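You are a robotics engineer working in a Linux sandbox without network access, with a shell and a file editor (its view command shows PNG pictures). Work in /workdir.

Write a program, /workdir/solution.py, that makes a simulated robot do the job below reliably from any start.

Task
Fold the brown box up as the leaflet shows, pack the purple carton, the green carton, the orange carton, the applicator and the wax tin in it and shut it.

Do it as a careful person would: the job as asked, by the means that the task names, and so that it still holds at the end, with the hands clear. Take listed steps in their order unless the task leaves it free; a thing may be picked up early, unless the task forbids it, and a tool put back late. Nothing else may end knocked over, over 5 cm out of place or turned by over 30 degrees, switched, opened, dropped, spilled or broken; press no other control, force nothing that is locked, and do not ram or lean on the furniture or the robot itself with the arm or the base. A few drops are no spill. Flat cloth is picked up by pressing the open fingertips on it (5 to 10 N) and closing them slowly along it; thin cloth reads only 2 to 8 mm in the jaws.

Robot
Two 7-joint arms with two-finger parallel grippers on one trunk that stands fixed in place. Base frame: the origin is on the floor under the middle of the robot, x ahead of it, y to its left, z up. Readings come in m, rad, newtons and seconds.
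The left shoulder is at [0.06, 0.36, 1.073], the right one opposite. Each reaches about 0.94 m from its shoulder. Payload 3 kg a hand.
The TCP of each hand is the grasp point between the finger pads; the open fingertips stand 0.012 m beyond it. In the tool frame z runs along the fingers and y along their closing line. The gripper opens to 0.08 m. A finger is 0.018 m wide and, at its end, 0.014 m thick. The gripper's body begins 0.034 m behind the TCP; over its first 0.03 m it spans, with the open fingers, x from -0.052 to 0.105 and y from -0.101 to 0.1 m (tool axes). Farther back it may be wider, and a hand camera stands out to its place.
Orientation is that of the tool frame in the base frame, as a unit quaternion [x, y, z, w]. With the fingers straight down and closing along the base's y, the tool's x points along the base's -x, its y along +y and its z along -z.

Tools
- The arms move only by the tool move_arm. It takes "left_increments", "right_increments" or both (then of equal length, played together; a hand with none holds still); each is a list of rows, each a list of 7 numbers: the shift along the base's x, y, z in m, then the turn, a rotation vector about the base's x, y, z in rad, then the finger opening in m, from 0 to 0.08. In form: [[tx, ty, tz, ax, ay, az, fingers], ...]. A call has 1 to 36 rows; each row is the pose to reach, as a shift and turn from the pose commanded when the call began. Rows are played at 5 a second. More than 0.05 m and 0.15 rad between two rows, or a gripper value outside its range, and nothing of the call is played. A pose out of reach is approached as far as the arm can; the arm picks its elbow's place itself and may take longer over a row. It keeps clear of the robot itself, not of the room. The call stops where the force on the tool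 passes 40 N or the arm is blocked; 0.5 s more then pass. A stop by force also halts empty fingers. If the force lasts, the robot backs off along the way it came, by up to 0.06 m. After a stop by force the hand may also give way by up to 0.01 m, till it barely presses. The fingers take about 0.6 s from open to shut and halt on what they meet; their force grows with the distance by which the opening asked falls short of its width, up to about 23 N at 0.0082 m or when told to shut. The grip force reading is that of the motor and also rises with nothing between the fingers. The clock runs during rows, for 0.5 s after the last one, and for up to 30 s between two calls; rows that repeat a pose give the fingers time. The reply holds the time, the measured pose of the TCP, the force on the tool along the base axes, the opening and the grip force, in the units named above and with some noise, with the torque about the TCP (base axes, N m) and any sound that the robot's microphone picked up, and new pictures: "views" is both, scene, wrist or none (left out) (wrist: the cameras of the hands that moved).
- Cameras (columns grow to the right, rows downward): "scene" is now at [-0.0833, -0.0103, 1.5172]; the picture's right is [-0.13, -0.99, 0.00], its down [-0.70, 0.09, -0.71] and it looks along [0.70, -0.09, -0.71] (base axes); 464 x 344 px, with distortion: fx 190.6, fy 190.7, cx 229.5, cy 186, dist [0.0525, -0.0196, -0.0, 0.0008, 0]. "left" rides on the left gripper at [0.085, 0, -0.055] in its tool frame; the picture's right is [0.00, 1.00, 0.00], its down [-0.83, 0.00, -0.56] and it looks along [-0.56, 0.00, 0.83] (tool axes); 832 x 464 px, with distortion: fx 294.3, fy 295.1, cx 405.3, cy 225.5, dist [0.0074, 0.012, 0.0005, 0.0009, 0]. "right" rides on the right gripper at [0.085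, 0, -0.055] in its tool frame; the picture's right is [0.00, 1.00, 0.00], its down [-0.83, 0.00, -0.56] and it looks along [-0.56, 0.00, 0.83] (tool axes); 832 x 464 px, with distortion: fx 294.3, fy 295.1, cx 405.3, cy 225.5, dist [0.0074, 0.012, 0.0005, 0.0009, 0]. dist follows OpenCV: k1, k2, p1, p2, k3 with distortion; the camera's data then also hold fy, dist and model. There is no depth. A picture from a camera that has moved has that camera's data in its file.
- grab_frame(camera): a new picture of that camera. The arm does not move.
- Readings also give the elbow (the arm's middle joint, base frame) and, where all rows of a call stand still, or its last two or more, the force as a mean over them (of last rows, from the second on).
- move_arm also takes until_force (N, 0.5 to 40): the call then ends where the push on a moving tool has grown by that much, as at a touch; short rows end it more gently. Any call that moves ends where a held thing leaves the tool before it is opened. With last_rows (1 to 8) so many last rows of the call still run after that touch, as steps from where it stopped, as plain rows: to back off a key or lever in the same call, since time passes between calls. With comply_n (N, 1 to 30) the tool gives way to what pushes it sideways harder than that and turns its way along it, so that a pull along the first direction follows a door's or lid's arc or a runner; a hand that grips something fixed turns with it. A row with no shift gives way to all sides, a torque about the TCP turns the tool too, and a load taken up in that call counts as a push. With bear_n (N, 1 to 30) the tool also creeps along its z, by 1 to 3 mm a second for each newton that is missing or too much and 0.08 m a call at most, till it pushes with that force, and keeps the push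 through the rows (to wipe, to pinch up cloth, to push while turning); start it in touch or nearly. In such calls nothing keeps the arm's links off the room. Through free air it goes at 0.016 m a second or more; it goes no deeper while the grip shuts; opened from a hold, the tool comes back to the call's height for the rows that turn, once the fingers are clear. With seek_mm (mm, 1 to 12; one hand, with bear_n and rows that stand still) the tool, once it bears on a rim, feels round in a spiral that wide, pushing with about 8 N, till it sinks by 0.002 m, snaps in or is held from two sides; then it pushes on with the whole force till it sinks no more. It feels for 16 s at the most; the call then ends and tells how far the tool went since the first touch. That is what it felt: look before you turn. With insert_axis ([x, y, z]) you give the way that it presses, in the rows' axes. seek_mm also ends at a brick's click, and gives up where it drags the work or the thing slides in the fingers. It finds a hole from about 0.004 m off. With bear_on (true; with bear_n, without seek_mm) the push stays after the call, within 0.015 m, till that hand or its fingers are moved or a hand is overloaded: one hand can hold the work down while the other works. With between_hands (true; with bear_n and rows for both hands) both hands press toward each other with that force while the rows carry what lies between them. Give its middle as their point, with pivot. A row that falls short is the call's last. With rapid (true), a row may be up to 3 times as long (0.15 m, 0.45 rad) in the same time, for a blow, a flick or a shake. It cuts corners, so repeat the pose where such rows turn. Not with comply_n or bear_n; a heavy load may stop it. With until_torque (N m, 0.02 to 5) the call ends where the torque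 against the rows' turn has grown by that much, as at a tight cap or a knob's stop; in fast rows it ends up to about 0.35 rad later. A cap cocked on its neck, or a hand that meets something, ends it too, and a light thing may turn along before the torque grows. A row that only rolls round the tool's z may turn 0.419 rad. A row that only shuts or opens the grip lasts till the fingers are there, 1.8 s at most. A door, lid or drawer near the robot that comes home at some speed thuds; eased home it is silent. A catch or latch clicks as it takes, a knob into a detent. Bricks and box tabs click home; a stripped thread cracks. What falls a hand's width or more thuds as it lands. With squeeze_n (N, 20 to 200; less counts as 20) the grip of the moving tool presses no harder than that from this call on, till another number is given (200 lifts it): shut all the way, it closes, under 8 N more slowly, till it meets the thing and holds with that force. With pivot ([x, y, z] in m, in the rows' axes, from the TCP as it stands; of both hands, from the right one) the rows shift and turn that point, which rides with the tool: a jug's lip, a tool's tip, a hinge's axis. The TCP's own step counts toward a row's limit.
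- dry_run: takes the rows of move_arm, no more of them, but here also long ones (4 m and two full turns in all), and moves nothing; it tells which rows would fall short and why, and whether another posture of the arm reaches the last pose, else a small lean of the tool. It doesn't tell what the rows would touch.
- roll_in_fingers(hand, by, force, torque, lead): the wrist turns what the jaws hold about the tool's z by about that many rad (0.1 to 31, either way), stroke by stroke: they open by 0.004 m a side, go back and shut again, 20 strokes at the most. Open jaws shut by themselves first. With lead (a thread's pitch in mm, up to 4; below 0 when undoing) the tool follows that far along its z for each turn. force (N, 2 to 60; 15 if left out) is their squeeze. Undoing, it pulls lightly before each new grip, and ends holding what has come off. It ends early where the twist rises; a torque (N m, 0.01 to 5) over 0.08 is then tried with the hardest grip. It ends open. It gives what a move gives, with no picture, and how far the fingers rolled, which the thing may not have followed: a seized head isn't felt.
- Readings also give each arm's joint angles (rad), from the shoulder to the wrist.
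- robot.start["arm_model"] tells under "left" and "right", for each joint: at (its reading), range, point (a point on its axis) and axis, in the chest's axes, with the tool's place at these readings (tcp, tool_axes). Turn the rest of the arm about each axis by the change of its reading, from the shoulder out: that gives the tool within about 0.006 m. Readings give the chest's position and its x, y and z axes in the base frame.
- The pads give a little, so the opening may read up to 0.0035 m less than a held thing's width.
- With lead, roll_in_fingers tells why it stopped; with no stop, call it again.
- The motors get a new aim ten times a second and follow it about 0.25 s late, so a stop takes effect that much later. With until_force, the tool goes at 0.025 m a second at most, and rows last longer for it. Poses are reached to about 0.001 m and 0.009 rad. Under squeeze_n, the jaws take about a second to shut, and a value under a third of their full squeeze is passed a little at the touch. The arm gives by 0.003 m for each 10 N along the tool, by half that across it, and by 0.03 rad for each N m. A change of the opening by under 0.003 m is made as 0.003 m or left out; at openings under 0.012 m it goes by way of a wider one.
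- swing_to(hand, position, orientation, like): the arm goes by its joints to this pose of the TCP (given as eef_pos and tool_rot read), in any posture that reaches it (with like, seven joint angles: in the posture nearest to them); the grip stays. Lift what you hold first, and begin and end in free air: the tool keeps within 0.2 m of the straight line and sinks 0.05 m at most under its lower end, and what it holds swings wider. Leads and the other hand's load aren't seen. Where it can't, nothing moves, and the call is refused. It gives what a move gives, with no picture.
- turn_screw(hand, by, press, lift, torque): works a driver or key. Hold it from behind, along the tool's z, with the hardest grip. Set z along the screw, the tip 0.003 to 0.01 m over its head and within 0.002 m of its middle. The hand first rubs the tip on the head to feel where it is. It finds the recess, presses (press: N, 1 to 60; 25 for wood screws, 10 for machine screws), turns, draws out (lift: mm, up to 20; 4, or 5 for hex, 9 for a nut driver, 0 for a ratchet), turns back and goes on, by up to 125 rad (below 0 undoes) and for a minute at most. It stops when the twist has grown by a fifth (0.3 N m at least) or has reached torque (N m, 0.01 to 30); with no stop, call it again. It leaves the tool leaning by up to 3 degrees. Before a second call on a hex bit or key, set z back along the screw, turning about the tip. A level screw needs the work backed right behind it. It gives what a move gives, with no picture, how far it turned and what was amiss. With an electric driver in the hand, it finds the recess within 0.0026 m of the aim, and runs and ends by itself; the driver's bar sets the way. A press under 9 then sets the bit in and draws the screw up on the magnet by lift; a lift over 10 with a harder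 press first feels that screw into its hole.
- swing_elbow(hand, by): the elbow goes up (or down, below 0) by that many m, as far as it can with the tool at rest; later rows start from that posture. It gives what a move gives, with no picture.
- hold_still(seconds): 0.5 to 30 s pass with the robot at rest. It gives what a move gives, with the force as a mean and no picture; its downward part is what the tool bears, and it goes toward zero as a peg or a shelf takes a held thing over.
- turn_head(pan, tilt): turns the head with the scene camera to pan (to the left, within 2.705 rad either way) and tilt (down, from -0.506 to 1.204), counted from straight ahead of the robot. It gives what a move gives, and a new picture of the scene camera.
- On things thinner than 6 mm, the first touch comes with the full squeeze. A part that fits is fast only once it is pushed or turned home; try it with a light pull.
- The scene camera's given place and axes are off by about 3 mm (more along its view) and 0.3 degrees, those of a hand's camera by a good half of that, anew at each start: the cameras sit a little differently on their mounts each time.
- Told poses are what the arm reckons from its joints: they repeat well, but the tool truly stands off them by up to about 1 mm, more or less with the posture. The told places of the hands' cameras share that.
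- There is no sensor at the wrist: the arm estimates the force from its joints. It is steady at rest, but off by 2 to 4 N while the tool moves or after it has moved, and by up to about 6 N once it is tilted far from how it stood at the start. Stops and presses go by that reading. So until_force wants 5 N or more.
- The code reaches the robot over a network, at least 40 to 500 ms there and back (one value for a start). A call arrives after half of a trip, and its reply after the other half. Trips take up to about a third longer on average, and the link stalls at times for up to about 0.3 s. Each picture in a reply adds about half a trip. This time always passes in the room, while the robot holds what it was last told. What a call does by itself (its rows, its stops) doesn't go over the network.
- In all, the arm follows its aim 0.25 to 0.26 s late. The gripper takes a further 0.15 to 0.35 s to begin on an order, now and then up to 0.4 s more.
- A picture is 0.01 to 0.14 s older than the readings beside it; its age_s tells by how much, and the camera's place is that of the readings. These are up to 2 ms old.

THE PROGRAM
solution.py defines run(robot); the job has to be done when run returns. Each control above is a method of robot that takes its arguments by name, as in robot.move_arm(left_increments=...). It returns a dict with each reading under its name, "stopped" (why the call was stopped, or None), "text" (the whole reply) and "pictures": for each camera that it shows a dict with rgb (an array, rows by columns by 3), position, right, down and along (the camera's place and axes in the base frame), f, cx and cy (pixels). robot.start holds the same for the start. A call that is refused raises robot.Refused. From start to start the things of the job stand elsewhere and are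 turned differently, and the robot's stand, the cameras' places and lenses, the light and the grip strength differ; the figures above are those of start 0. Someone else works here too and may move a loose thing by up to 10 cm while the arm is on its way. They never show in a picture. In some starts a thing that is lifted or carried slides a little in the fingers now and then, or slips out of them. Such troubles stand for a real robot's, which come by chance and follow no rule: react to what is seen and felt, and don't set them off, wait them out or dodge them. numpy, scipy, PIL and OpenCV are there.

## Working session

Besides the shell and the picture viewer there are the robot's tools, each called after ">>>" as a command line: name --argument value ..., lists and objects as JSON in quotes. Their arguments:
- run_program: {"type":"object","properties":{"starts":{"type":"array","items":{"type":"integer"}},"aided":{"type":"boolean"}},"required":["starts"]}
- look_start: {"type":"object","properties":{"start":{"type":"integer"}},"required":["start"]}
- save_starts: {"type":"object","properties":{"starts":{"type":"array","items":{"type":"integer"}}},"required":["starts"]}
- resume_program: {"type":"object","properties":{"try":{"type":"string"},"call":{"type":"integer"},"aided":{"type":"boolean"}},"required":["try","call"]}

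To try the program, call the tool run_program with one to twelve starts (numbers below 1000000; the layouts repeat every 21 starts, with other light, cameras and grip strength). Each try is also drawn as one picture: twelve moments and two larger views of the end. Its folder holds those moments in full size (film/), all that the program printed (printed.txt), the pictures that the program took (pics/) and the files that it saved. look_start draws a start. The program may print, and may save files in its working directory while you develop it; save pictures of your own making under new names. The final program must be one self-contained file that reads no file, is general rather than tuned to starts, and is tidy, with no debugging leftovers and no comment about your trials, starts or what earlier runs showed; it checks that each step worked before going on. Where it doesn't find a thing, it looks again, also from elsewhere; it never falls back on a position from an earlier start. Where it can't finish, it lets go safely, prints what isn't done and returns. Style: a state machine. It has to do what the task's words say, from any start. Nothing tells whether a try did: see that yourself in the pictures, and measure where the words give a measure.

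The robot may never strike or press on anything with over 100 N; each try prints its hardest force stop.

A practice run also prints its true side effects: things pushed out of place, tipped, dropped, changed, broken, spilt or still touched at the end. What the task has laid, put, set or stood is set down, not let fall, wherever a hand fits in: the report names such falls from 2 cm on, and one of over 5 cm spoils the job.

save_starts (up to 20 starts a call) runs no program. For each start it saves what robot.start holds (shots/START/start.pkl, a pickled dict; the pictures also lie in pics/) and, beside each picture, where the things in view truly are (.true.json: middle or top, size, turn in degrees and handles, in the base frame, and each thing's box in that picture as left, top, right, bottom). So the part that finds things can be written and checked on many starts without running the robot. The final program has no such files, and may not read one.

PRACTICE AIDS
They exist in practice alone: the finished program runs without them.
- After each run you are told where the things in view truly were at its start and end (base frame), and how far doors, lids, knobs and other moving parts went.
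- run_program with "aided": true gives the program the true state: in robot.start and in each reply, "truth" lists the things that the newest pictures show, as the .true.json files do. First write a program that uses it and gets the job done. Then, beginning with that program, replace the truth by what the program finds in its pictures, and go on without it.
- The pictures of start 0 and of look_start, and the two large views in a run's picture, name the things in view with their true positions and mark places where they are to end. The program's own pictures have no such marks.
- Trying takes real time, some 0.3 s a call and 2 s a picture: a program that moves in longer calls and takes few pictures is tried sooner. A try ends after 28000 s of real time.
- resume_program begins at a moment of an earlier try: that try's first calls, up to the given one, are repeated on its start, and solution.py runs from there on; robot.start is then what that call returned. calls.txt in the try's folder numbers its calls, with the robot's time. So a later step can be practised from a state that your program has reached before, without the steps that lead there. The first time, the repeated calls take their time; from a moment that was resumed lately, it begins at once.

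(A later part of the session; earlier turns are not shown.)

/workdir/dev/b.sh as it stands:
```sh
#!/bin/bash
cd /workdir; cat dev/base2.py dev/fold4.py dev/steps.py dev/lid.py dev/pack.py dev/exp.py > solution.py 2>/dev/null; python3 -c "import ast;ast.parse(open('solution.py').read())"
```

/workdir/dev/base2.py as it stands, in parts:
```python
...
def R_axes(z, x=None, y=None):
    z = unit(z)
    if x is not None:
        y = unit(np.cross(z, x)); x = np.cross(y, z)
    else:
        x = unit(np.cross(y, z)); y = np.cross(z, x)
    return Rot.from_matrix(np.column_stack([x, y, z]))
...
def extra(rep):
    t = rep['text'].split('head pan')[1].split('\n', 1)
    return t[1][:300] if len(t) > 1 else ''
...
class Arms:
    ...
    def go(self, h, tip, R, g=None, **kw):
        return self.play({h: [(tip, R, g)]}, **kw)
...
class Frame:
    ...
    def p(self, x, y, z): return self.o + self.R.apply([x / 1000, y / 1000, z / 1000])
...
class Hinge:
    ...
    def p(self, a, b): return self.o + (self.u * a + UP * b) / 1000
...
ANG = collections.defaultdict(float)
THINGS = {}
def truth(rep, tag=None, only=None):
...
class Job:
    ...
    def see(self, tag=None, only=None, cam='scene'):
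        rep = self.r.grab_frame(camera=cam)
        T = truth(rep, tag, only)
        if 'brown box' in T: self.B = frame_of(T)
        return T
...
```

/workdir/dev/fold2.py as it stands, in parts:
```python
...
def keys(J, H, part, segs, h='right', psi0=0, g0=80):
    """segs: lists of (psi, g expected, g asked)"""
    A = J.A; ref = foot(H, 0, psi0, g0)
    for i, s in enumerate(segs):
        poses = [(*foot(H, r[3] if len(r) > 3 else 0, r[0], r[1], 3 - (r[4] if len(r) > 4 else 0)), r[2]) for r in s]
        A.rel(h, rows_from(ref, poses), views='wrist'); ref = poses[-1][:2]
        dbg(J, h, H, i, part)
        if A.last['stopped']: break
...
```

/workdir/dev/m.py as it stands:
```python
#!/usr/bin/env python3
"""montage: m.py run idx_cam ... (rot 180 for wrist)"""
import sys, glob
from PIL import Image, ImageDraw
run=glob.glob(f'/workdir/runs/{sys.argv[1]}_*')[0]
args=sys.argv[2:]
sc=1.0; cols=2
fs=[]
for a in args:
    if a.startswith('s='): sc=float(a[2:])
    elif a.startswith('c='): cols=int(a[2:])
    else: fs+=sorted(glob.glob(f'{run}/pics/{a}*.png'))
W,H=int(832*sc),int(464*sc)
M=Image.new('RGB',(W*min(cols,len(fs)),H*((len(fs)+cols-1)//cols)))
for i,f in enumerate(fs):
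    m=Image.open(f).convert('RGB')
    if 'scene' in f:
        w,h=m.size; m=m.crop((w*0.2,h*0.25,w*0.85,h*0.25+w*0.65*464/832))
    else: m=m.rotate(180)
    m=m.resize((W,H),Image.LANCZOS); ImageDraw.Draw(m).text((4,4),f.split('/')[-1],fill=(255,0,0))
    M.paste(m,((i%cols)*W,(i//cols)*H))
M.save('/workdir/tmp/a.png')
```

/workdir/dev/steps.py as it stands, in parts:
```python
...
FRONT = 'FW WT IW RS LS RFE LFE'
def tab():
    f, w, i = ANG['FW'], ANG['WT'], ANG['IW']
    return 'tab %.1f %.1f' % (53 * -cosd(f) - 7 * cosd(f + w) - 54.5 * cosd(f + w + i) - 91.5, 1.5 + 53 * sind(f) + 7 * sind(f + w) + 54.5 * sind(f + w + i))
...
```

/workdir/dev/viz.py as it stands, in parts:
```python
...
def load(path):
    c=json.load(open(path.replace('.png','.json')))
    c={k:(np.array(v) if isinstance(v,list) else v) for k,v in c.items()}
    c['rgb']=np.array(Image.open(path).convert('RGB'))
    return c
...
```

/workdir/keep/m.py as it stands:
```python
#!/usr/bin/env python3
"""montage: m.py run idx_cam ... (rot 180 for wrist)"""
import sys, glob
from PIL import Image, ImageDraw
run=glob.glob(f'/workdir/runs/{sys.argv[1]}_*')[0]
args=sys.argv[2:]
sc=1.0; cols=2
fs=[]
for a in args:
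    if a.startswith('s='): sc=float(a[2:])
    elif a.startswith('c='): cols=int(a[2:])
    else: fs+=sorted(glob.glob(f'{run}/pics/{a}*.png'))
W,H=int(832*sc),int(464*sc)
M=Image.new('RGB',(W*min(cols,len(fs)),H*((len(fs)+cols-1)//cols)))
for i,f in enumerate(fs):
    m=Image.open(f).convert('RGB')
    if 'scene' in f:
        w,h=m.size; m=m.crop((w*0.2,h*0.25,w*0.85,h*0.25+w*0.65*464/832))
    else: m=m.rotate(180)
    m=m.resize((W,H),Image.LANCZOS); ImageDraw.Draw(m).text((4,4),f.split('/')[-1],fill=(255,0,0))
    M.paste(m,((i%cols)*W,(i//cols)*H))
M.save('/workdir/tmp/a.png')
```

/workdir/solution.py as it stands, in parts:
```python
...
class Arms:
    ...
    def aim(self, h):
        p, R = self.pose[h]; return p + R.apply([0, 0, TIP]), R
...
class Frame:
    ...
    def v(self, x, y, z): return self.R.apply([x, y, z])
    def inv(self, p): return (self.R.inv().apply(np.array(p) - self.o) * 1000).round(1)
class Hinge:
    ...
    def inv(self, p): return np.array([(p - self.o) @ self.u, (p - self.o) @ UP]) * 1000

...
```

```bash
cd /workdir; python3 tmp/room.py; ls runs/053_start0/pics | grep png | tr '\n' ' '; echo; ls runs/052_start0/pics | grep png | tr '\n' ' '; echo; cat runs/052_start0/solution.py | sed -n '/^def run/,$p'; cat runs/053_start0/solution.py | sed -n '/^def run/,$p'; python3 -c "import torch" ; python3 -c "import cv2,scipy,numpy;print(cv2.__version__,scipy.__version__,numpy.__version__)"
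```

```text
0 edge 0.498/0.518 slope 0.0 box 0.702,-0.223,-4 e=30 work x 0.628 y<= -0.130 y>= -0.324
1 edge 0.488/0.491 slope 1.4 box 0.668,-0.230,-20 e=30 work x 0.602 y<= -0.180 y>= -0.264
2 edge 0.496/0.515 slope 0.2 box 0.669,-0.187,-12 e=3 work x 0.625 y<= -0.109 y>= -0.212
3 edge 0.538/0.566 slope 0.0 box 0.728,-0.317,+7 e=9 work x 0.676 y<= -0.275 y>= -0.318
4 edge 0.544/0.570 slope 0.2 box 0.723,-0.262,+2 e=-1 work x 0.680 y<= -0.229 y>= -0.322
5 edge 0.492/0.520 slope 0.0 box 0.728,-0.324,-10 e=56 work x 0.630 y<= -0.288 y>= -0.322
6 edge 0.496/0.520 slope 0.2 box 0.703,-0.117,+16 e=34 work x 0.630 y<= -0.136 y>= -0.216
7 edge 0.542/0.568 slope -0.4 box 0.719,-0.225,+0 e=-4 work x 0.678 y<= -0.124 y>= -0.278
8 edge 0.491/0.513 slope -0.5 box 0.679,-0.132,-9 e=13 work x 0.623 y<= -0.016 y>= -0.170
9 edge 0.494/0.520 slope 0.0 box 0.683,-0.227,+9 e=10 work x 0.630 y<= -0.205 y>= -0.316
10 edge 0.492/0.518 slope 0.4 box 0.669,-0.189,-21 e=6 work x 0.628 y<= -0.130 y>= -0.276
11 edge 0.494/0.520 slope -0.2 box 0.697,-0.196,-15 e=28 work x 0.630 y<= -0.091 y>= -0.272
12 edge 0.487/0.516 slope -0.1 box 0.678,-0.055,+2 e=8 work x 0.626 y<= -0.034 y>= -0.180
13 edge 0.494/0.522 slope 0.2 box 0.676,-0.224,+7 e=1 work x 0.632 y<= -0.113 y>= -0.274
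14 edge 0.500/0.526 slope 0.2 box 0.697,-0.247,-23 e=29 work x 0.636 y<= -0.154 y>= -0.276
15 edge 0.498/0.522 slope -0.2 box 0.701,-0.225,-2 e=25 work x 0.632 y<= -0.210 y>= -0.316
16 edge 0.498/0.523 slope -0.3 box 0.710,-0.213,-22 e=44 work x 0.633 y<= -0.187 y>= -0.268
17 edge 0.500/0.524 slope 0.0 box 0.667,-0.159,-12 e=-8 work x 0.634 y<= -0.147 y>= -0.276
18 edge 0.494/0.516 slope 0.3 box 0.691,-0.232,+5 e=21 work x 0.626 y<= -0.159 y>= -0.264
19 edge 0.498/0.519 slope 0.3 box 0.714,-0.244,+2 e=41 work x 0.629 y<= -0.187 y>= -0.262
240_left.png 241_scene.png 248_right.png 251_right.png 255_right.png 257_right.png 262_right.png 264_right.png 268_right.png 270_right.png 276_right.png 278_right.png 282_right.png 284_right.png 292_right.png 294_right.png 298_right.png 301_right.png 306_right.png 308_right.png 309_scene.png 
228_left.png 229_left.png 231_left.png 232_left.png 235_left.png 236_left.png 237_left.png 239_left.png 
def run(robot):
    J = Job(robot); A = J.A; J.zt = 0.87; J.verbose = False
    h = 'left'
    J.see('start', FRONT, cam='left'); B = J.B; H = Hinge(B, (0, -91.5, 0), (0, -1, 0), (1, 0, 0))
    def rep(tag):
        truth(A.last)
        print(f'  {tag} {J.B.inv(A.tip(h))} {A.force(h).round()} g {A.gap(h):.1f} gf {A.grip(h):.0f} {extra(A.last)}', [ANG[k] for k in ('FW', 'WT', 'IW')], tab(), THINGS['brown box']['tilt'])
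    def pose(z, psi, g, cmd):
        return H.p(2 - g / 2 * cosd(psi), z - g / 2 * sind(psi)), H.R(psi), cmd / 1000
    for k in range(4):
        A.play({h: [pose(14, 8, 24, 24)]}, step=0.003)
        A.play({h: [pose(14, 8, 15, 0)]}, step=0.003, views='wrist'); rep('shut')
        A.play({h: [pose(14, -14, 12, 0)]}, step=0.001, views='wrist'); rep('roll')
        if ANG['WT'] > 80: break
    A.play({h: [pose(14, 0, 12, 0)]}, step=0.003, views='wrist'); rep('up')
    A.shift(h, [0, 0, 0], 0.04); A.shift(h, UP * 0.08, views='wrist'); rep('open')
def run(robot):
    J = Job(robot); A = J.A; J.zt = 0.87; J.verbose = False
    J.see('start'); park(J, 'left')
    raise_panel(J, 'FL', 60, 140)
    flatten(J, 'FL', 178)
    raise_panel(J, 'RW', 40, 95, free=True)
    raise_panel(J, 'LW', 40, 95)
    J.see('end')
4.12.0 1.16.1 2.3.5Traceback (most recent call last):
  File "<string>", line 1, in <module>
    import torch
ModuleNotFoundError: No module named 'torch'
```

```bash
cd /workdir; for r in 039 040 042 049 050 051; do echo "== $r"; sed -n '/^def run/,$p' runs/${r}_start0/solution.py; done; tail -n 40 runs/052_start0/printed.txt | cut -c1-200
```

```text
== 039
def run(robot):
    J = Job(robot); A = J.A; J.zt = 0.85; J.verbose = False
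    J.see('start')
    flatten(J, 'RS', 175, split=6)
== 040
def run(robot):
    J = Job(robot); A = J.A; J.zt = 0.85; J.verbose = False
    J.see('start')
    raise_panel(J, 'LS', 60, 134)
    flatten(J, 'LS', 170)
    carry(J, Frame([0.63, -0.22], math.pi))
    ears(J)
    unhold(J, 'right'); park(J, 'left')
    J.see('ears')
    raise_panel(J, 'IW', 50, 130)
    hold(J, 'right', 0, 25, (0, 1), 80, 22, 15)
    pull_front(J)
    roll_front(J)
== 042
def run(robot):
    J = Job(robot); A = J.A; J.zt = 0.85; J.verbose = False
    J.see('start')
    if not ears(J): return
    unhold(J, 'right'); park(J, 'left')
    J.see('ears')
    if min(ANG[e] for e in ('LFE', 'RFE', 'LS', 'RS')) < 72: return
    raise_panel(J, 'IW', 50, 130)
    hold(J, 'right', 0, 25, (0, 1), 80, 22, 15)
    pull_front(J)
    roll_front(J)
== 049
def run(robot):
    J = Job(robot); A = J.A; J.zt = 0.87; J.verbose = False
    J.see('ears')
    carry(J, Frame((0.63, -0.21), math.pi))
    hold(J, 'right', 0, 35, (0, 1), 80, 20, 15)
    pull_front(J)
    roll_front(J)
== 050
def run(robot):
    J = Job(robot); A = J.A; J.zt = 0.87; J.verbose = False
    J.see('ears')
    hold_ears(J)
    pull_front(J)
    roll_front(J)
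== 051
def run(robot):
    J = Job(robot); A = J.A; J.zt = 0.87; J.verbose = False
    h = 'left'
    J.see('start', FRONT, cam='left'); B = J.B; H = Hinge(B, (0, -91.5, 0), (0, -1, 0), (1, 0, 0))
    def rep(tag):
        truth(A.last)
        print(f'  {tag} {J.B.inv(A.tip(h))} {A.force(h).round()} g {A.gap(h):.1f} gf {A.grip(h):.0f} {extra(A.last)}', [ANG[k] for k in ('FW', 'WT', 'IW')], tab(), THINGS['brown box']['tilt'])
    def pose(z, psi, g, cmd):
        return H.p(2 - g / 2 * cosd(psi), z - g / 2 * sind(psi)), H.R(psi), cmd / 1000
    unhold(J, 'right')
    A.play({h: [pose(20, 0, 28, 28), pose(13, 0, 28, 28)]}, step=0.003, views='wrist'); rep('down')
    A.play({h: [pose(13, 0, 22, 0)]}, step=0.003, views='wrist'); rep('shut')
    for psi, g in ((-6, 20), (-12, 16), (0, 12), (-10, 10), (0, 10)):
        A.play({h: [pose(13, psi, g, 0)]}, step=0.001, views='wrist'); rep(psi)
    A.shift(h, [0, 0, 0], 0.04); A.shift(h, [0, 0, 0], views='wrist'); rep('open')
start FW=89 IW=99 LS=88 RS=90 WT=73 (0.633, -0.206, 180.0, 0) t=0
  shut [ -0.2 -85.3  11.5] [-0.  1.  2.] g 11.1 gf 23  [90.4, 72.1, 108.1] tab -85.0 2.1 0
  roll [  0.9 -88.2  13.2] [-0. -0. -1.] g 9.2 gf 23  [89.9, 72.4, 107.8] tab -85.0 2.1 13
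  shut [  0.6 -85.4  11.3] [ 1. -0.  2.] g 10.8 gf 22  [90.4, 82.2, 98.3] tab -85.0 0.9 0
  roll [  0.8 -87.   12.9] [ 0.  0. -0.] g 9.2 gf 23  [89.6, 82.2, 98.3] tab -85.0 1.0 13
  up [  0.  -88.   12.4] [ 3.  0. -1.] g 9.2 gf 23  [89.8, 82.3, 98.2] tab -85.0 1.0 1
  open [  0.7 -87.3  91.7] [ 2. -0. -1.] g 40.2 gf 0  [89.5, 82.7, 96.5] tab -83.8 1.0 0
```

```bash
cd /workdir; python3 dev/m.py 053 240_left 251_right 264_right 278_right 294_right 308_right s=1 c=2
```

```text
(no output)
```

View /workdir/tmp/a.png

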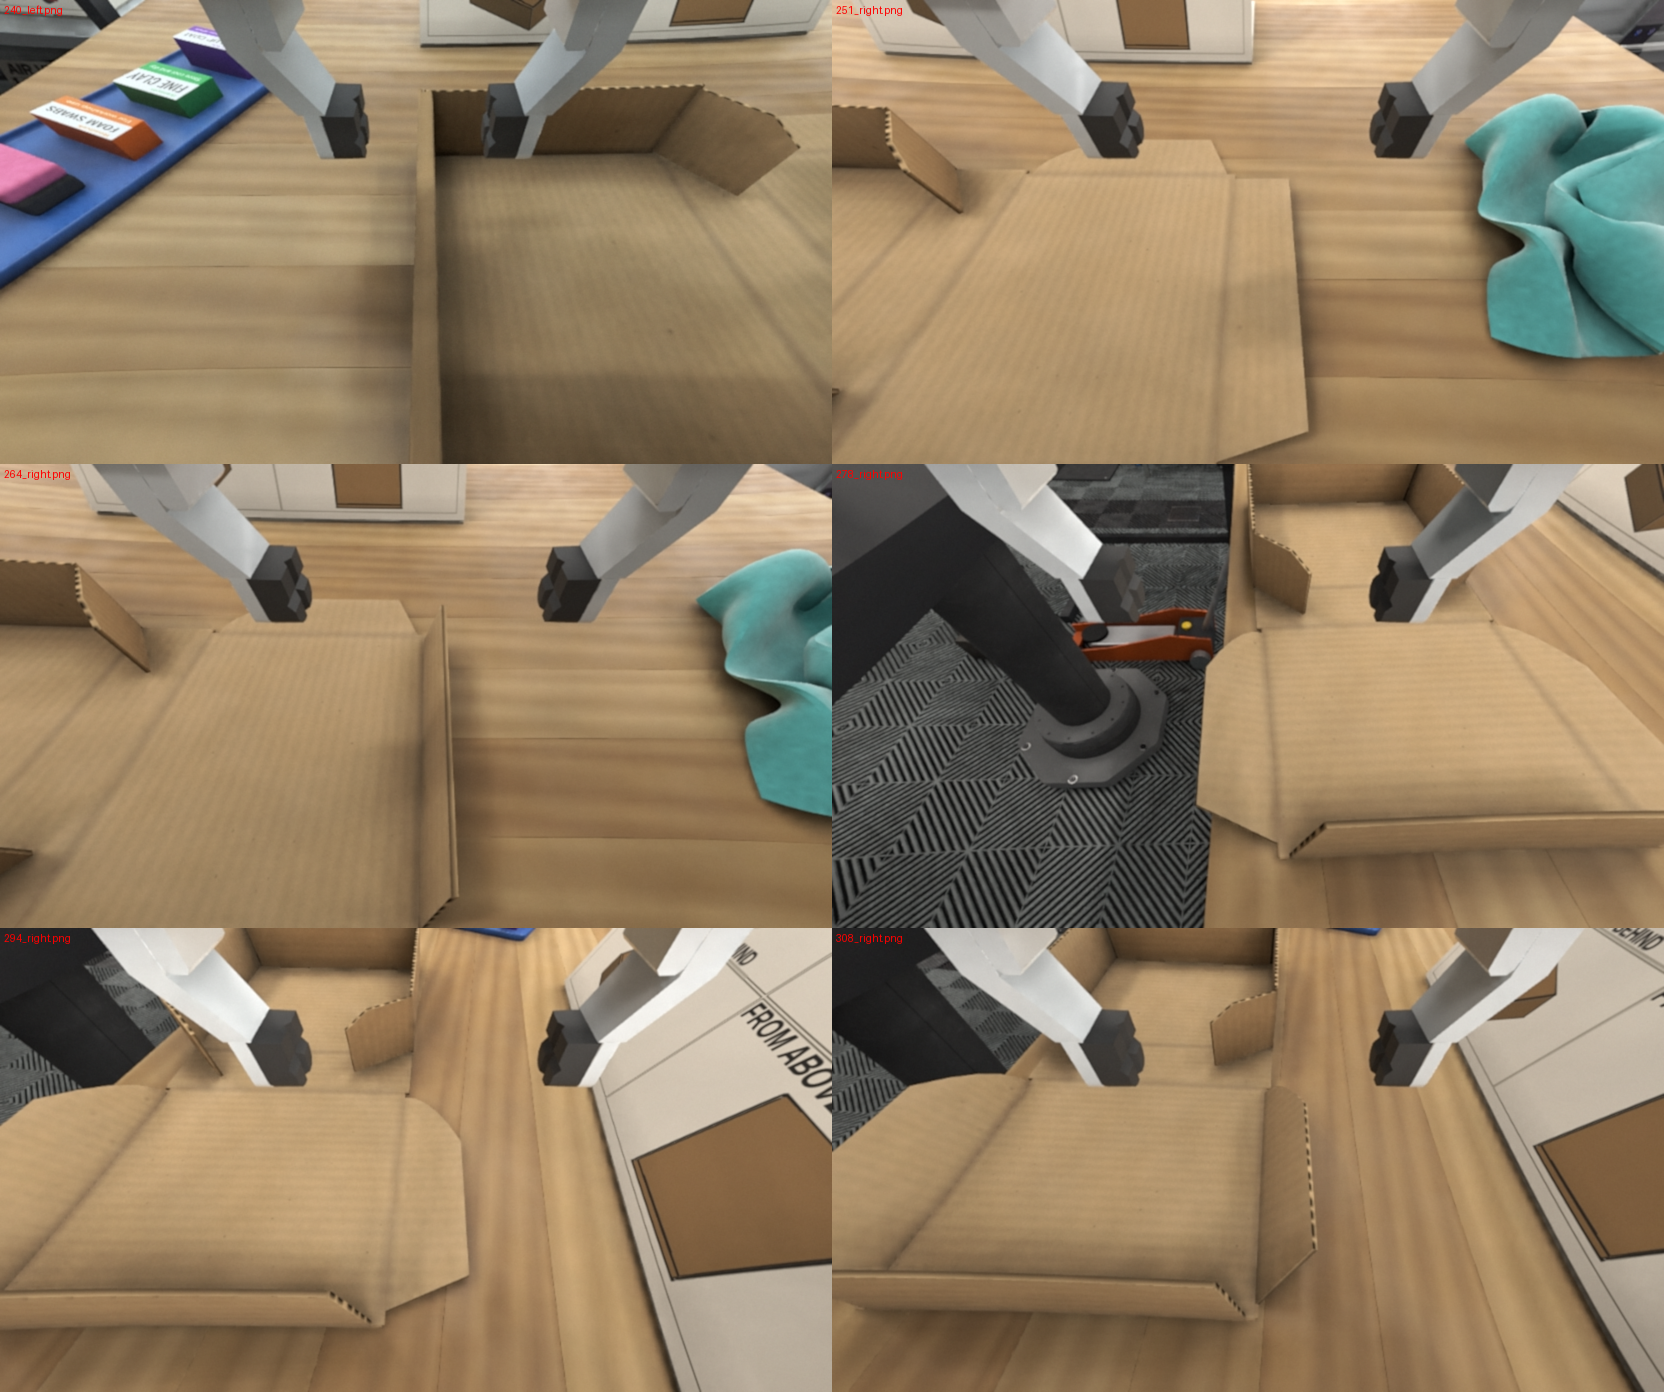

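```bash
cd /workdir; mkdir -p src
cat > src/a_geometry.py <<'EOF'
"""Folds a mailer box from its flat blank, packs five goods in it and shuts it.

The job is a state machine (class Job). Each state makes one move (class Hands), looks at the
outcome through the wrist cameras (class Eyes) and picks the next state from what it sees.

Places in the room are in metres. Places on the box are in millimetres, in its own axes: X points
to the side wall nearest the robot, Y to the lid, Z up. Angles are in degrees unless noted.
"""
import collections
import enum
import math

import cv2
import numpy as np
from scipy.spatial.transform import Rotation as Rot

LEFT, RIGHT = 'left', 'right'
UP = np.array([0.0, 0.0, 1.0])
TABLE = 0.74        # height of the table top
TIP = 0.012         # from the TCP to the fingertips
CARD = 3.0          # thickness of the card, mm
REACH = 0.712       # longest usable stretch of an arm
SHOULDER = {LEFT: np.array([0.06, 0.36, 1.073]), RIGHT: np.array([0.06, -0.36, 1.073])}
WRIST_MIDDLE = {LEFT: -1.45, RIGHT: 1.3}    # middle of each hand's range of turn, rad


class Setback(Exception):
    """A move or a look went wrong; the state may be tried again."""


class GiveUp(Exception):
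    """The job can't be finished."""


# ---------------------------------------------------------------------------- geometry

def sind(angle):
    return math.sin(math.radians(angle))


def cosd(angle):
    return math.cos(math.radians(angle))


def tand(angle):
    return math.tan(math.radians(angle))


def atand(y, x):
    return math.degrees(math.atan2(y, x))


def wrap(angle, period=2 * math.pi):
    return (angle + period / 2) % period - period / 2


def unit(v):
    return np.asarray(v, float) / np.linalg.norm(v)


def turn_about(axis, angle):
    return Rot.from_rotvec(np.asarray(axis, float) * math.radians(angle))


def tool_turn(fingers, camera):
    """Orientation with the fingers along one direction and the hand's camera towards another."""
    z = unit(fingers)
    y = unit(np.cross(z, camera))
    return Rot.from_matrix(np.column_stack([np.cross(y, z), y, z]))


def stretch(hand, tip, turn):
    """How far the arm must stretch to put its fingertips at this pose."""
    z = turn.apply(UP)
    span = tip - 0.219 * z - SHOULDER[hand]
    along = span @ z
    return math.hypot(along, np.linalg.norm(span - along * z) - 0.088)


def hand_yaw(hand, turn):
    """The hand's turn about the vertical, unwrapped to the range of its wrist, rad."""
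    back, z = turn.apply([-1, 0, 0]), turn.apply(UP)
    axis = np.cross(z, -UP)
    if np.linalg.norm(axis) > 1e-6:
        back = Rot.from_rotvec(unit(axis) * math.atan2(np.linalg.norm(axis), -z[2])).apply(back)
    return WRIST_MIDDLE[hand] + wrap(math.atan2(back[1], back[0]) - WRIST_MIDDLE[hand])


def leaned(pose, axis, angle, pivot=0.0):
    """The pose tilted about an axis through the point that lies pivot above the fingertips."""
    tilt = turn_about(axis, angle)
    return (pose[0] + UP * pivot - tilt.apply(UP * pivot), tilt * pose[1], *pose[2:])


def lean_needed(hand, poses, axis, pivot=0.0):
    """The least tilt that brings all these poses within reach."""
    for angle in range(40):
        if all(stretch(hand, *leaned(p, axis, angle, pivot)[:2]) <= REACH for p in poses):
            break
    return angle


# ---------------------------------------------------------------------------- the box

Panel = collections.namedtuple('Panel', 'parent hinge outward outline')


def mirrored(half):
    return half + [(-x, y) for x, y in reversed(half)]


def blank_panels():
    """The panels as they lie in the flat blank. Each outline begins and ends at the hinge."""
    panels = {
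        'base': Panel(None, (0, 0), (0, 0), mirrored([(101.5, -91.5), (101.5, 91.5)])),
        'front': Panel('base', (0, -91.5), (0, -1), mirrored([(103, -91.5), (103, -144.5)])),
        'ridge': Panel('front', (0, -144.5), (0, -1), mirrored([(98.6, -144.5), (98.6, -151.5)])),
        'inner': Panel('ridge', (0, -151.5), (0, -1), mirrored(
            [(97.6, -151.5), (97.6, -203), (75, -203), (75, -206), (40, -206), (40, -203)])),
        'back': Panel('base', (0, 91.5), (0, 1), mirrored([(103, 91.5), (103, 144.5)])),
        'lid': Panel('back', (0, 144.5), (0, 1), mirrored([(97, 144.5), (97, 317)])),
        'flap': Panel('lid', (0, 317), (0, 1), mirrored([(93, 317), (81, 362)])),
    }
    side = [(101.5, -88.5), (154.5, -88.5), (154.5, 88.5), (101.5, 88.5)]
    ear = [(104.2, 88.5), (104.2, 148.5), (142, 148.5), (152, 128.5), (152, 88.5)]
    wing = [(97, 151), (120, 163), (134, 182), (142, 208), (142, 298), (97, 310)]
    for name, sx in (('near', 1), ('far', -1)):
        panels[f'{name} side'] = Panel('base', (sx * 101.5, 0), (sx, 0), [(sx * x, y) for x, y in side])
        panels[f'{name} wing'] = Panel('lid', (sx * 97, 255), (sx, 0), [(sx * x, y) for x, y in wing])
        for end, sy in (('front', -1), ('back', 1)):
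            panels[f'{name} {end} ear'] = Panel(
                f'{name} side', (sx * 128, sy * 88.5), (0, sy), [(sx * x, sy * y) for x, y in ear])
    return panels


PANELS = blank_panels()
HINGED = list(PANELS)[1:]
SIDES = ['near side', 'far side']
FRONT_EARS = ['far front ear', 'near front ear']
BACK_EARS = ['near back ear', 'far back ear']
WINGS = ['near wing', 'far wing']


class Box:
    """Where the box stands and how far each panel is folded. The yaw is in rad."""

    def __init__(self, x, y, yaw, folds=None):
        self.origin = np.array([x, y, TABLE])
        self.yaw = yaw
        self.turn = Rot.from_euler('z', yaw)
        self.folds = dict(folds or dict.fromkeys(HINGED, 0.0))

    def point(self, x, y, z):
        return self.origin + self.turn.apply([x, y, z]) / 1000

    def way(self, x, y, z):
        return self.turn.apply([x, y, z])

    def local(self, point):
        return self.turn.inv().apply(np.asarray(point) - self.origin) * 1000

    def lid_point(self, back, lid, x, along, below=0.0):
        """A point of the lid, given the folds of the back wall and of the lid."""
        slope = back + lid
        return self.point(x, 91.5 + 53 * cosd(back) + along * cosd(slope) - below * sind(slope),
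                          1.5 + 53 * sind(back) + along * sind(slope) + below * cosd(slope))

    def frames(self):
        """For each panel, the turn and shift that take points of the flat blank into the room."""
        frames = {'base': (self.turn.as_matrix() / 1000, self.origin)}
        for name in HINGED:
            panel = PANELS[name]
            pivot = np.array([*panel.hinge, CARD / 2])
            fold = turn_about(np.cross([*panel.outward, 0], UP), self.folds[name]).as_matrix()
            turn, shift = frames[panel.parent]
            frames[name] = (turn @ fold, shift + turn @ (pivot - fold @ pivot))
        return frames


class Crease:
    """The upright plane across a crease that lies on the table: mm outward from it and mm up."""

    WIDTH = {'near side': 53, 'far side': 53, 'near wing': 45, 'far wing': 45, 'flap': 45,
             'ridge': 58.5, 'front': 53}

    def __init__(self, box, name, x=0.0):
        panel = PANELS[name]
        self.origin = box.point(panel.hinge[0] + x, panel.hinge[1], 0)
        self.outward = box.way(*panel.outward, 0)
        self.along = box.way(abs(panel.outward[1]), abs(panel.outward[0]), 0)
        self.width = self.WIDTH[name]
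        self.fold = box.folds[name] + (box.folds['inner'] if name == 'ridge' else 0)

    def point(self, out, up):
        return self.origin + (self.outward * out + UP * up) / 1000

    def local(self, point):
        return np.array([(point - self.origin) @ self.outward, point[2] - TABLE]) * 1000

    def turn(self, roll):
        """A hand that closes across the crease, its outer finger raised by the roll."""
        return tool_turn(sind(roll) * self.outward - cosd(roll) * UP, self.along)

    def stance(self, inset, roll, gap, height=CARD):
        """The pose whose inner finger stands so far inside the crease."""
        half = gap / 2 + 9
        return self.point(half * cosd(roll) - inset, height + half * sind(roll)), self.turn(roll)

    def edge_in_hand(self, inset, fold, roll):
        """The panel's edge as seen from the inner fingertip: across the jaws and up the fingers."""
        out = inset + self.width * cosd(fold) + 1.5 * sind(fold)
        up = self.width * sind(fold) - 1.5 * cosd(fold) - 1.5
        return out * cosd(roll) + up * sind(roll), up * cosd(roll) - out * sind(roll)

    def gap_at(self, inset, fold, roll):
        """The opening at which the outer finger touches the panel."""
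        if fold < 90 + roll:
            return self.edge_in_hand(inset, fold, roll)[0] - 9
        return (inset * sind(fold) + 1.5 + 1.5 * cosd(fold)) / sind(fold - roll) - 9

    def inset_for(self, roll):
        """The inset at which the outer finger of the open hand touches the panel's edge."""
        return (89 / cosd(roll) - self.width * cosd(self.fold) - 1.5 * sind(self.fold)
                - (self.width * sind(self.fold) - CARD) * tand(roll))
EOF
cat > src/b_arms.py <<'EOF'


# ---------------------------------------------------------------------------- the arms

class Arms:
    """Moves the fingertips along waypoints (tip, turn[, opening in mm]) and keeps the readings."""

    TRAVEL_HEIGHT = 0.87

    def __init__(self, robot):
        self.robot = robot
        self.reply = robot.start
        self.opening = {h: min(80.0, self.gap(h)) for h in (LEFT, RIGHT)}
        self.aim = {h: self.pose(h) for h in (LEFT, RIGHT)}
        self.lost_hold = False

    def pose(self, hand):
        turn = Rot.from_quat(self.reply[hand + '_tool_rot'])
        return np.array(self.reply[hand + '_eef_pos']) + turn.apply(UP * TIP), turn

    def tip(self, hand):
        return self.pose(hand)[0]

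    def force(self, hand):
        return np.array(self.reply[hand + '_force'])

    def gap(self, hand):
        return 1000 * self.reply[hand + '_opening']

    def grip(self, hand):
        return self.reply[hand + '_gripper_force']

    def sync(self, hand):
        self.aim[hand] = self.pose(hand)

    @staticmethod
    def increments(start, poses):
        """The rows of move_arm that lead from start through the poses."""
        tcp = start[0] - start[1].apply(UP * TIP)
        return [[*(tip - turn.apply(UP * TIP) - tcp), *(turn * start[1].inv()).as_rotvec(), gap / 1000]
                for tip, turn, gap in poses]

    def call(self, rows, **options):
        """One move_arm. Tells whether it ran to its end."""
        rows = {h + '_increments': np.array(r, float).tolist() for h, r in rows.items()}
        try:
            self.reply = self.robot.move_arm(**rows, views='none', **options)
        except self.robot.Refused as refusal:
            raise Setback(f'a move was refused: {refusal}') from refusal
        return not self.reply['stopped']

    def interpolate(self, hand, waypoints, step):
        """Poses close enough for rows, turning the way round that the wrist allows."""
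        (tip0, turn0), gap = self.aim[hand], self.opening[hand]
        poses = []
        for tip, turn, *opening in waypoints:
            gap = opening[0] if opening else gap
            yaw0, yaw = hand_yaw(hand, turn0), hand_yaw(hand, turn)
            lean0, lean = turn0 * Rot.from_euler('z', yaw0), turn * Rot.from_euler('z', yaw)
            tilt = (lean * lean0.inv()).as_rotvec()
            rows = max(np.linalg.norm(tip - tip0) / step, (np.linalg.norm(tilt) + abs(yaw - yaw0)) / 0.13)
            for s in np.linspace(0, 1, max(1, math.ceil(rows - 1e-6)) + 1)[1:]:
                between = Rot.from_rotvec(tilt * s) * lean0 * Rot.from_euler('z', -yaw0 - (yaw - yaw0) * s)
                poses.append((tip0 + (tip - tip0) * s, between, gap))
            tip0, turn0 = tip, turn
        return poses

    def follow(self, waypoints, step=0.04, **options):
        """Plays the waypoints of one or both hands. Tells whether the hands got there."""
        paths = {h: self.interpolate(h, w, step) for h, w in waypoints.items()}
        count = max(len(path) for path in paths.values())
        for path in paths.values():
            path += [path[-1]] * (count - len(path))
        first = 0
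        while first < count:
            end = first + 1
            while end < min(count, first + 36) and all(
                    (path[end][1] * self.aim[h][1].inv()).magnitude() < 2.8 for h, path in paths.items()):
                end += 1
            done = self.call({h: self.increments(self.aim[h], path[first:end]) for h, path in paths.items()},
                             **options)
            for hand, path in paths.items():
                self.aim[hand], self.opening[hand] = path[end - 1][:2], path[end - 1][2]
            if not (done and all(self.arrived(hand) for hand in paths)):
                for hand in paths:
                    self.sync(hand)
                return False
            first = end
        return True

    def arrived(self, hand):
        (tip, turn), (aim, aim_turn) = self.pose(hand), self.aim[hand]
        give = 0.006 + 0.0007 * np.linalg.norm(self.force(hand))
        return np.linalg.norm(tip - aim) < give and (turn * aim_turn.inv()).magnitude() < 0.08

    def move(self, hand, *waypoints, **options):
        return self.follow({hand: waypoints}, **options)

    def must(self, hand, *waypoints, **options):
        if not self.move(hand, *waypoints, **options):
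            raise Setback(f"the {hand} hand did not arrive ({self.reply['stopped'] or 'out of reach'})")

    def shift(self, hand, by, *opening, **options):
        tip, turn = self.aim[hand]
        return self.move(hand, (tip + by, turn, *opening), **options)

    def set_jaws(self, hand, opening):
        return self.shift(hand, np.zeros(3), opening)

    def rows(self, hand, rows, **options):
        """Plays rows that count from the pose last commanded, as moves in contact need."""
        done = self.call({hand: rows}, **options)
        self.sync(hand)
        self.opening[hand] = 1000 * rows[-1][6]
        return done

    def nudge(self, hand, shifts, **options):
        return self.rows(hand, [[*by, 0, 0, 0, self.opening[hand] / 1000] for by in shifts], **options)

    def route(self, hand, tip, turn, opening, height=TRAVEL_HEIGHT):
        """Waypoints up, across and down."""
        self.sync(hand)
        here, here_turn = self.aim[hand]
        rise = [(np.array([*here[:2], height]), here_turn)] if here[2] < height - 0.005 else []
        return rise + [(np.array([*tip[:2], max(height, tip[2])]), turn, opening), (tip, turn)]

    def travel(self, hand, tip, turn, opening, height=TRAVEL_HEIGHT):
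        self.must(hand, *self.route(hand, tip, turn, opening, height))

    def park(self, hand):
        side = 1 if hand == LEFT else -1
        tip = np.array([0.48, 0.40 if hand == LEFT else -0.60, 1.0])
        if np.linalg.norm(self.tip(hand) - tip) > 0.01:
            self.travel(hand, tip, tool_turn(-UP, [0, side, 0]), 80, height=0.92)

    def picture(self, camera):
        self.reply = self.robot.grab_frame(camera=camera)
        return self.reply['pictures'][camera]
EOF
python3 - <<'EOF'
import pickle
s=pickle.load(open('/workdir/shots/5/start.pkl','rb'))
print(s.keys()); print({k:(v if k!='rgb' else v.shape) for k,v in s['pictures']['right'].items()})
EOF
grep -h "held thing" runs/0[3-6]*/printed.txt | sort | uniq -c | sort -rn | head -5; grep -h "short" runs/0[4-6]*/printed.txt | cut -c1-330 | head -8
```

```text
dict_keys(['stopped', 'text', 'time_s', 'left_eef_pos', 'left_tool_rot', 'left_force', 'left_ft_torque', 'left_opening', 'left_gripper_force', 'left_joint angles', 'left_elbow', 'right_eef_pos', 'right_tool_rot', 'right_force', 'right_ft_torque', 'right_opening', 'right_gripper_force', 'right_joint angles', 'right_elbow', 'chest position', 'chest axes', 'head pan, tilt', 'pictures', 'arm_model'])
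{'position': array([ 0.3997, -0.2516,  1.0408]), 'right': array([-0.e+00,  1.e+00,  2.e-04]), 'down': array([ 8.271e-01, -2.000e-04,  5.621e-01]), 'along': array([ 5.621e-01,  2.000e-04, -8.271e-01]), 'f': 294.3, 'cx': 405.3, 'cy': 225.5, 'fy': 295.1, 'dist': array([0.0074, 0.012 , 0.0005, 0.0009, 0.    ]), 'model': 'radial', 'age_s': 0.037, 'rgb': (464, 832, 3)}
      5   STOP stopped in row 2 (right hand): the held thing left the tool; the comma
      1   STOP stopped in row 3 (left hand): the held thing left the tool; the comman
      1   ( row 3 (left hand): the held thing left the tool; the commanded pose is now the measured one )
      1   ( row 2 (left hand): the held thing left the tool; the commanded pose is now the measured one )
  short right 0.0091 0.022 
  short right 0.1071 0.076 stops so far: 2, the hardest at 40 N
  short right 0.1047 0.447 stops so far: 1, the hardest at 40 N
  short right 0.1193 0.447 stops so far: 1, the hardest at 40 N
  short right 0.0765 0.447 stops so far: 1, the hardest at 40 N
  short right 0.2555 0.906 stops so far: 1, the hardest at 40 N
  short right 0.1072 0.379 stops so far: 1, the hardest at 40 N
  short left 0.1132 0.051 stops so far: 3, the hardest at 40 N
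```

```bash
cd /workdir; tail -3 runs/052_start0/calls.txt; head -c 600 runs/053_start0/printed.txt; sed -n '185,192p' runs/053_start0/calls.txt; wc -l runs/053_start0/calls.txt
cat > dev/exp.py <<'EOF'

def run(robot):
    J = Job(robot); A = J.A; J.zt = 0.87; J.verbose = False
    h = 'left'
    J.see('start', FRONT, cam='left'); B = J.B
    def rep(tag):
        truth(A.last)
        print(f'  {tag} {J.B.inv(A.tip(h))} {A.force(h).round()} g {A.gap(h):.1f}', [ANG[k] for k in ('FW', 'WT', 'IW')], tab(), THINGS['brown box']['tilt'], extra(A.last)[:100])
    R = R_axes(-UP, x=B.v(1, 0, 0))
    for Y in (-76,):
        A.travel(h, B.p(0, Y, 66), R, 0.0, z=0.84)
        for z in (57, 55, 53, 51, 49, 47):
            A.go(h, B.p(0, Y, z), R, step=0.001, views='wrist'); rep(z)
        A.shift(h, UP * 0.03, views='wrist'); rep('up')
    print(A.last['text'][-300:])
EOF
dev/b.sh
```

```text
185 456.0 s move_arm
186 457.5 s move_arm
187 458.7 s move_arm
start FW=90 IW=96 LBE=55 LS=89 RBE=44 RS=90 WT=83 (0.634, -0.207, -180.0, 0) t=0
  l1 FL th 40 psi 30.6 a -11.1 zB 29.6 F 2,20 g 41.6 gf 3
rel FL=15 (0.634, -0.202, 180.0, 0) t=489
  l2 FL d=45 n=8 plan 78 th 76 psi 31.5 a -44.1 zB 39.1 F 5,20 g 58.3 gf 0
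rel FL=37 (0.634, -0.192, 180.0, 0) t=503
  l2 FL d=52 n=22 plan 140 th 141 psi 25.2 a -51.4 zB 18.8 F 4,23 g 27.0 gf 0
rel FL=74 (0.634, -0.168, 180.0, 0) t=519
  flatten d=68 psi0=14.0 r=34 rows 10/25
  fl FL th 172 ears 0 0 psi 4.0 a -68.6 zB 7.4 F 6,25 g 24.6 gf 3
rel LBE=55 FL=97 RBE=44 (0.633, -0.201, 179.0, 0) t=536
  l2 RW d=47 n=23 p185 456.0 s move_arm
186 457.5 s move_arm
187 458.7 s move_arm
188 459.1 s grab_frame
189 463.6 s move_arm
190 468.3 s move_arm
191 470.8 s move_arm
192 472.4 s move_arm
251 runs/053_start0/calls.txt
```

>>> resume_program --try "053_start0" --call 187 --aided true

```text
start 0: the program ran to its end; ended at 472 s after 9 calls; force stops 0; side effects: none; picture: runs/062_start0/film.png
truly, at the start (base frame, m): brown box middle [0.702, -0.223, 0.741], turned 176.0 degrees; purple carton middle [0.873, 0.088, 0.757], turned 68.0 degrees; brown box inside top [0.702, -0.224, 0.743], turned 176.0 degrees; green carton middle [0.813, 0.113, 0.753], turned 68.0 degrees; orange carton middle [0.753, 0.137, 0.754], turned 68.0 degrees; applicator middle [0.699, 0.16, 0.755], turned 68.0 degrees; wax tin middle [0.639, 0.184, 0.754], turned 68.0 degrees; brown box right side middle [0.574, -0.214, 0.741], turned to 0.0 degrees (shut 90.0, open 0.0); brown box right front ear middle [0.583, -0.096, 0.741], turned to -0.0 degrees (shut 90.0, open 0.0); brown box right back ear middle [0.566, -0.331, 0.741], turned to 0.0 degrees (shut 90.0, open 0.0); brown box front wall middle [0.711, -0.105, 0.741], turned to -0.0 degrees (shut 90.0, open 0.0); brown box back wall middle [0.694, -0.341, 0.741], turned to -0.0 degrees (shut 90.0, open 0.0); blue goods tray middle [0.757, 0.136, 0.744], turned 68.0 degrees; brown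 box wall top middle [0.713, -0.075, 0.741], turned to -0.0 degrees (shut 90.0, open 0.0); brown box right lid wing middle [0.568, -0.448, 0.741], turned to 0.0 degrees (shut 90.0, open 0.0); brown box inner wall middle [0.715, -0.046, 0.741], turned to -0.0 degrees (shut 90.0, open 0.0)
truly, at the end (base frame, m): brown box middle [0.634, -0.206, 0.742], turned -180.0 degrees; purple carton middle [0.873, 0.088, 0.757], turned 68.0 degrees; brown box inside top [0.634, -0.208, 0.743], turned -180.0 degrees; green carton middle [0.813, 0.113, 0.753], turned 68.0 degrees; orange carton middle [0.753, 0.137, 0.754], turned 68.0 degrees; applicator middle [0.699, 0.16, 0.755], turned 68.0 degrees; brown box wall top middle [0.633, -0.118, 0.795], turned to 87.1 degrees (shut 90.0, open 0.0); brown box inner wall middle [0.634, -0.122, 0.769], turned to 92.1 degrees (shut 90.0, open 0.0); brown box front wall middle [0.633, -0.115, 0.768], turned to 89.5 degrees (shut 90.0, open 0.0); brown box back wall middle [0.634, -0.325, 0.742], turned to -0.1 degrees (shut 90.0, open 0.0); brown box right back ear middle [0.553, -0.316, 0.768], turned to 44.0 degrees (shut 90.0, open 0.0); brown box left back ear middle [0.712, -0.311, 0.769], turned to 55.0 degrees (shut 90.0, open 0.0); brown box left side middle [0.736, -0.206, 0.768], turned to 89.1 degrees (shut 90.0, open 0.0); brown box right side middle [0.532, -0.207, 0.768], turned to 90.4 degrees (shut 90.0, open 0.0); brown box lid middle [0.634, -0.438, 0.741], turned to 0.1 degrees (shut 90.0, open 0.0); brown box right lid wing middle [0.517, -0.442, 0.742], turned to 0.1 degrees (shut 90.0, open 0.0)
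truly, parts that move: brown box right side turns from 90 (shut) to 0 (open) degrees: 0 at the start, 0 to 90.4 on the way, 90.4 at the end; brown box right front ear turns from 90 (shut) to 0 (open) degrees: -0 at the start, -0 to -0 on the way, -0 at the end; brown box right back ear turns from 90 (shut) to 0 (open) degrees: 0 at the start, 0 to 44 on the way, 44 at the end; brown box front wall turns from 90 (shut) to 0 (open) degrees: -0 at the start, -0 to 89.7 on the way, 89.5 at the end; brown box back wall turns from 90 (shut) to 0 (open) degrees: -0 at the start, -0.1 to -0 on the way, -0.1 at the end; brown box wall top turns from 90 (shut) to 0 (open) degrees: -0 at the start, -0 to 87.1 on the way, 87.1 at the end; brown box right lid wing turns from 90 (shut) to 0 (open) degrees: 0 at the start, 0 to 0.1 on the way, 0.1 at the end; brown box inner wall turns from 90 (shut) to 0 (open) degrees: -0 at the start, -0 to 96.5 on the way, 92.1 at the end
start FW=90 IW=96 LS=89 RS=90 WT=83 (0.634, -0.207, -180.0, 0) t=0
  57 [ -0.4 -75.4  57.4] [0. 0. 0.] g 0.0 [89.5, 82.7, 96.5] tab -83.8 1.0 0 
  55 [ -0.5 -75.5  56.5] [-0.  1.  2.] g 0.0 [89.5, 82.7, 96.5] tab -83.8 1.0 0 
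  53 [ -0.6 -75.2  55.9] [-1.  1.  5.] g 0.0 [89.5, 82.7, 96.5] tab -83.8 1.0 0 
  51 [ -0.7 -75.2  55. ] [-2.  2.  8.] g 0.0 [89.7, 82.9, 96.3] tab -83.8 0.9 0 
  49 [ -0.7 -75.3  54.7] [0. 2. 8.] g 0.0 [89.6, 84.4, 94.8] tab -83.8 0.7 0 
  47 [ -0.7 -75.4  55.2] [-1.  2. 13.] g 0.0 [89.6, 86.7, 92.5] tab -83.7 0.5 0 
  up [  0.3 -76.3  78.2] [1. 1. 0.] g 0.0 [89.5, 87.1, 92.1] tab -83.7 0.4 0 
-1.115, 1.164, 1.285, 2.037, -1.312, 1.152, -0.761]
right_elbow: [0.2631, -0.5939, 1.1771]
left joints allow a turn about the tool's z of: [4.712, -1.571]
chest position: [-0.0002, -0.0001, 1.0731]
chest axes: [[1.0, 0.0, 0.0001], [0.0, 1.0, 0.0], [-0.0001, 0.0, 1.0]]
head pan, tilt: [-0.127, 0.784]
```

```bash
cd /workdir; tail -1 runs/062_start0/calls.txt; sed -i 's/for z in (57, 55, 53, 51, 49, 47)/for z in (50, 46, 44, 42, 40, 38)/' dev/exp.py; dev/b.sh
```

```text
196 471.6 s move_arm
```

>>> resume_program --try "053_start0" --call 187 --aided true

```text
start 0: the program ran to its end; ended at 474 s after 9 calls; force stops 0; side effects: none; picture: runs/063_start0/film.png
truly, at the start (base frame, m): brown box middle [0.702, -0.223, 0.741], turned 176.0 degrees; purple carton middle [0.873, 0.088, 0.757], turned 68.0 degrees; brown box inside top [0.702, -0.224, 0.743], turned 176.0 degrees; green carton middle [0.813, 0.113, 0.753], turned 68.0 degrees; orange carton middle [0.753, 0.137, 0.754], turned 68.0 degrees; applicator middle [0.699, 0.16, 0.755], turned 68.0 degrees; wax tin middle [0.639, 0.184, 0.754], turned 68.0 degrees; brown box right side middle [0.574, -0.214, 0.741], turned to 0.0 degrees (shut 90.0, open 0.0); brown box right front ear middle [0.583, -0.096, 0.741], turned to -0.0 degrees (shut 90.0, open 0.0); brown box right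 back ear middle [0.566, -0.331, 0.741], turned to 0.0 degrees (shut 90.0, open 0.0); brown box front wall middle [0.711, -0.105, 0.741], turned to -0.0 degrees (shut 90.0, open 0.0); brown box back wall middle [0.694, -0.341, 0.741], turned to -0.0 degrees (shut 90.0, open 0.0); blue goods tray middle [0.757, 0.136, 0.744], turned 68.0 degrees; brown box wall top middle [0.713, -0.075, 0.741], turned to -0.0 degrees (shut 90.0, open 0.0); brown box right lid wing middle [0.568, -0.448, 0.741], turned to 0.0 degrees (shut 90.0, open 0.0); brown box inner wall middle [0.715, -0.046, 0.741], turned to -0.0 degrees (shut 90.0, open 0.0)
truly, at the end (base frame, m): brown box middle [0.634, -0.206, 0.742], turned -180.0 degrees; purple carton middle [0.873, 0.088, 0.757], turned 68.0 degrees; brown box inside top [0.634, -0.208, 0.743], turned -180.0 degrees; green carton middle [0.813, 0.113, 0.753], turned 68.0 degrees; orange carton middle [0.753, 0.137, 0.754], turned 68.0 degrees; applicator middle [0.699, 0.16, 0.755], turned 68.0 degrees; brown box wall top middle [0.633, -0.118, 0.794], turned to 94.1 degrees (shut 90.0, open 0.0); brown box inner wall middle [0.633, -0.122, 0.768], turned to 85.1 degrees (shut 90.0, open 0.0); brown box front wall middle [0.633, -0.114, 0.768], turned to 89.5 degrees (shut 90.0, open 0.0); brown box back wall middle [0.634, -0.325, 0.742], turned to -0.1 degrees (shut 90.0, open 0.0); brown box right back ear middle [0.553, -0.316, 0.768], turned to 44.0 degrees (shut 90.0, open 0.0); brown box left back ear middle [0.711, -0.311, 0.768], turned to 55.0 degrees (shut 90.0, open 0.0); brown box left side middle [0.735, -0.206, 0.768], turned to 89.8 degrees (shut 90.0, open 0.0); brown box right side middle [0.532, -0.207, 0.768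], turned to 90.4 degrees (shut 90.0, open 0.0); brown box lid middle [0.634, -0.438, 0.741], turned to 0.1 degrees (shut 90.0, open 0.0); brown box right lid wing middle [0.516, -0.441, 0.742], turned to 0.1 degrees (shut 90.0, open 0.0)
truly, parts that move: brown box right side turns from 90 (shut) to 0 (open) degrees: 0 at the start, 0 to 90.4 on the way, 90.4 at the end; brown box right front ear turns from 90 (shut) to 0 (open) degrees: -0 at the start, -0 to -0 on the way, -0 at the end; brown box right back ear turns from 90 (shut) to 0 (open) degrees: 0 at the start, 0 to 44 on the way, 44 at the end; brown box front wall turns from 90 (shut) to 0 (open) degrees: -0 at the start, -0 to 90.5 on the way, 89.5 at the end; brown box back wall turns from 90 (shut) to 0 (open) degrees: -0 at the start, -0.1 to -0 on the way, -0.1 at the end; brown box wall top turns from 90 (shut) to 0 (open) degrees: -0 at the start, -0 to 94.1 on the way, 94.1 at the end; brown box right lid wing turns from 90 (shut) to 0 (open) degrees: 0 at the start, 0 to 0.1 on the way, 0.1 at the end; brown box inner wall turns from 90 (shut) to 0 (open) degrees: -0 at the start, -0 to 96.5 on the way, 85.1 at the end
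start FW=90 IW=96 LS=89 RS=90 WT=83 (0.634, -0.207, -180.0, 0) t=0
  50 [ -0.2 -75.2  55.1] [-2.  1.  8.] g 0.0 [89.5, 83.8, 95.4] tab -83.8 0.8 0 
  46 [ -0.5 -74.6  55.3] [-4.  2. 14.] g 0.0 [90.4, 88.0, 91.2] tab -83.8 0.2 0 
  44 [ -0.5 -74.5  55. ] [-3.  3. 16.] g 0.0 [90.5, 89.9, 89.3] tab -83.8 -0.1 0 
  42 [ -0.6 -74.3  54.5] [-4.  2. 19.] g 0.0 [90.5, 90.9, 88.3] tab -83.8 -0.2 0 
  40 [ -0.7 -74.2  54.1] [-5.  4. 22.] g 0.0 [90.5, 93.0, 86.2] tab -83.8 -0.4 0 
  38 [ -0.6 -74.   54. ] [-6.  4. 25.] g 0.0 [90.5, 94.0, 85.2] tab -83.8 -0.6 0 
  up [  0.1 -76.2  68.2] [ 2.  0. -0.] g 0.0 [89.5, 94.1, 85.1] tab -83.7 -0.4 0 
_joint angles: [-1.115, 1.164, 1.285, 2.037, -1.312, 1.152, -0.761]
right_elbow: [0.2631, -0.5939, 1.1771]
left joints allow a turn about the tool's z of: [4.712, -1.571]
chest position: [0.0, 0.0, 1.073]
chest axes: [[1.0, 0.0, 0.0], [0.0, 1.0, 0.0], [0.0, 0.0, 1.0]]
head pan, tilt: [-0.127, 0.784]
```

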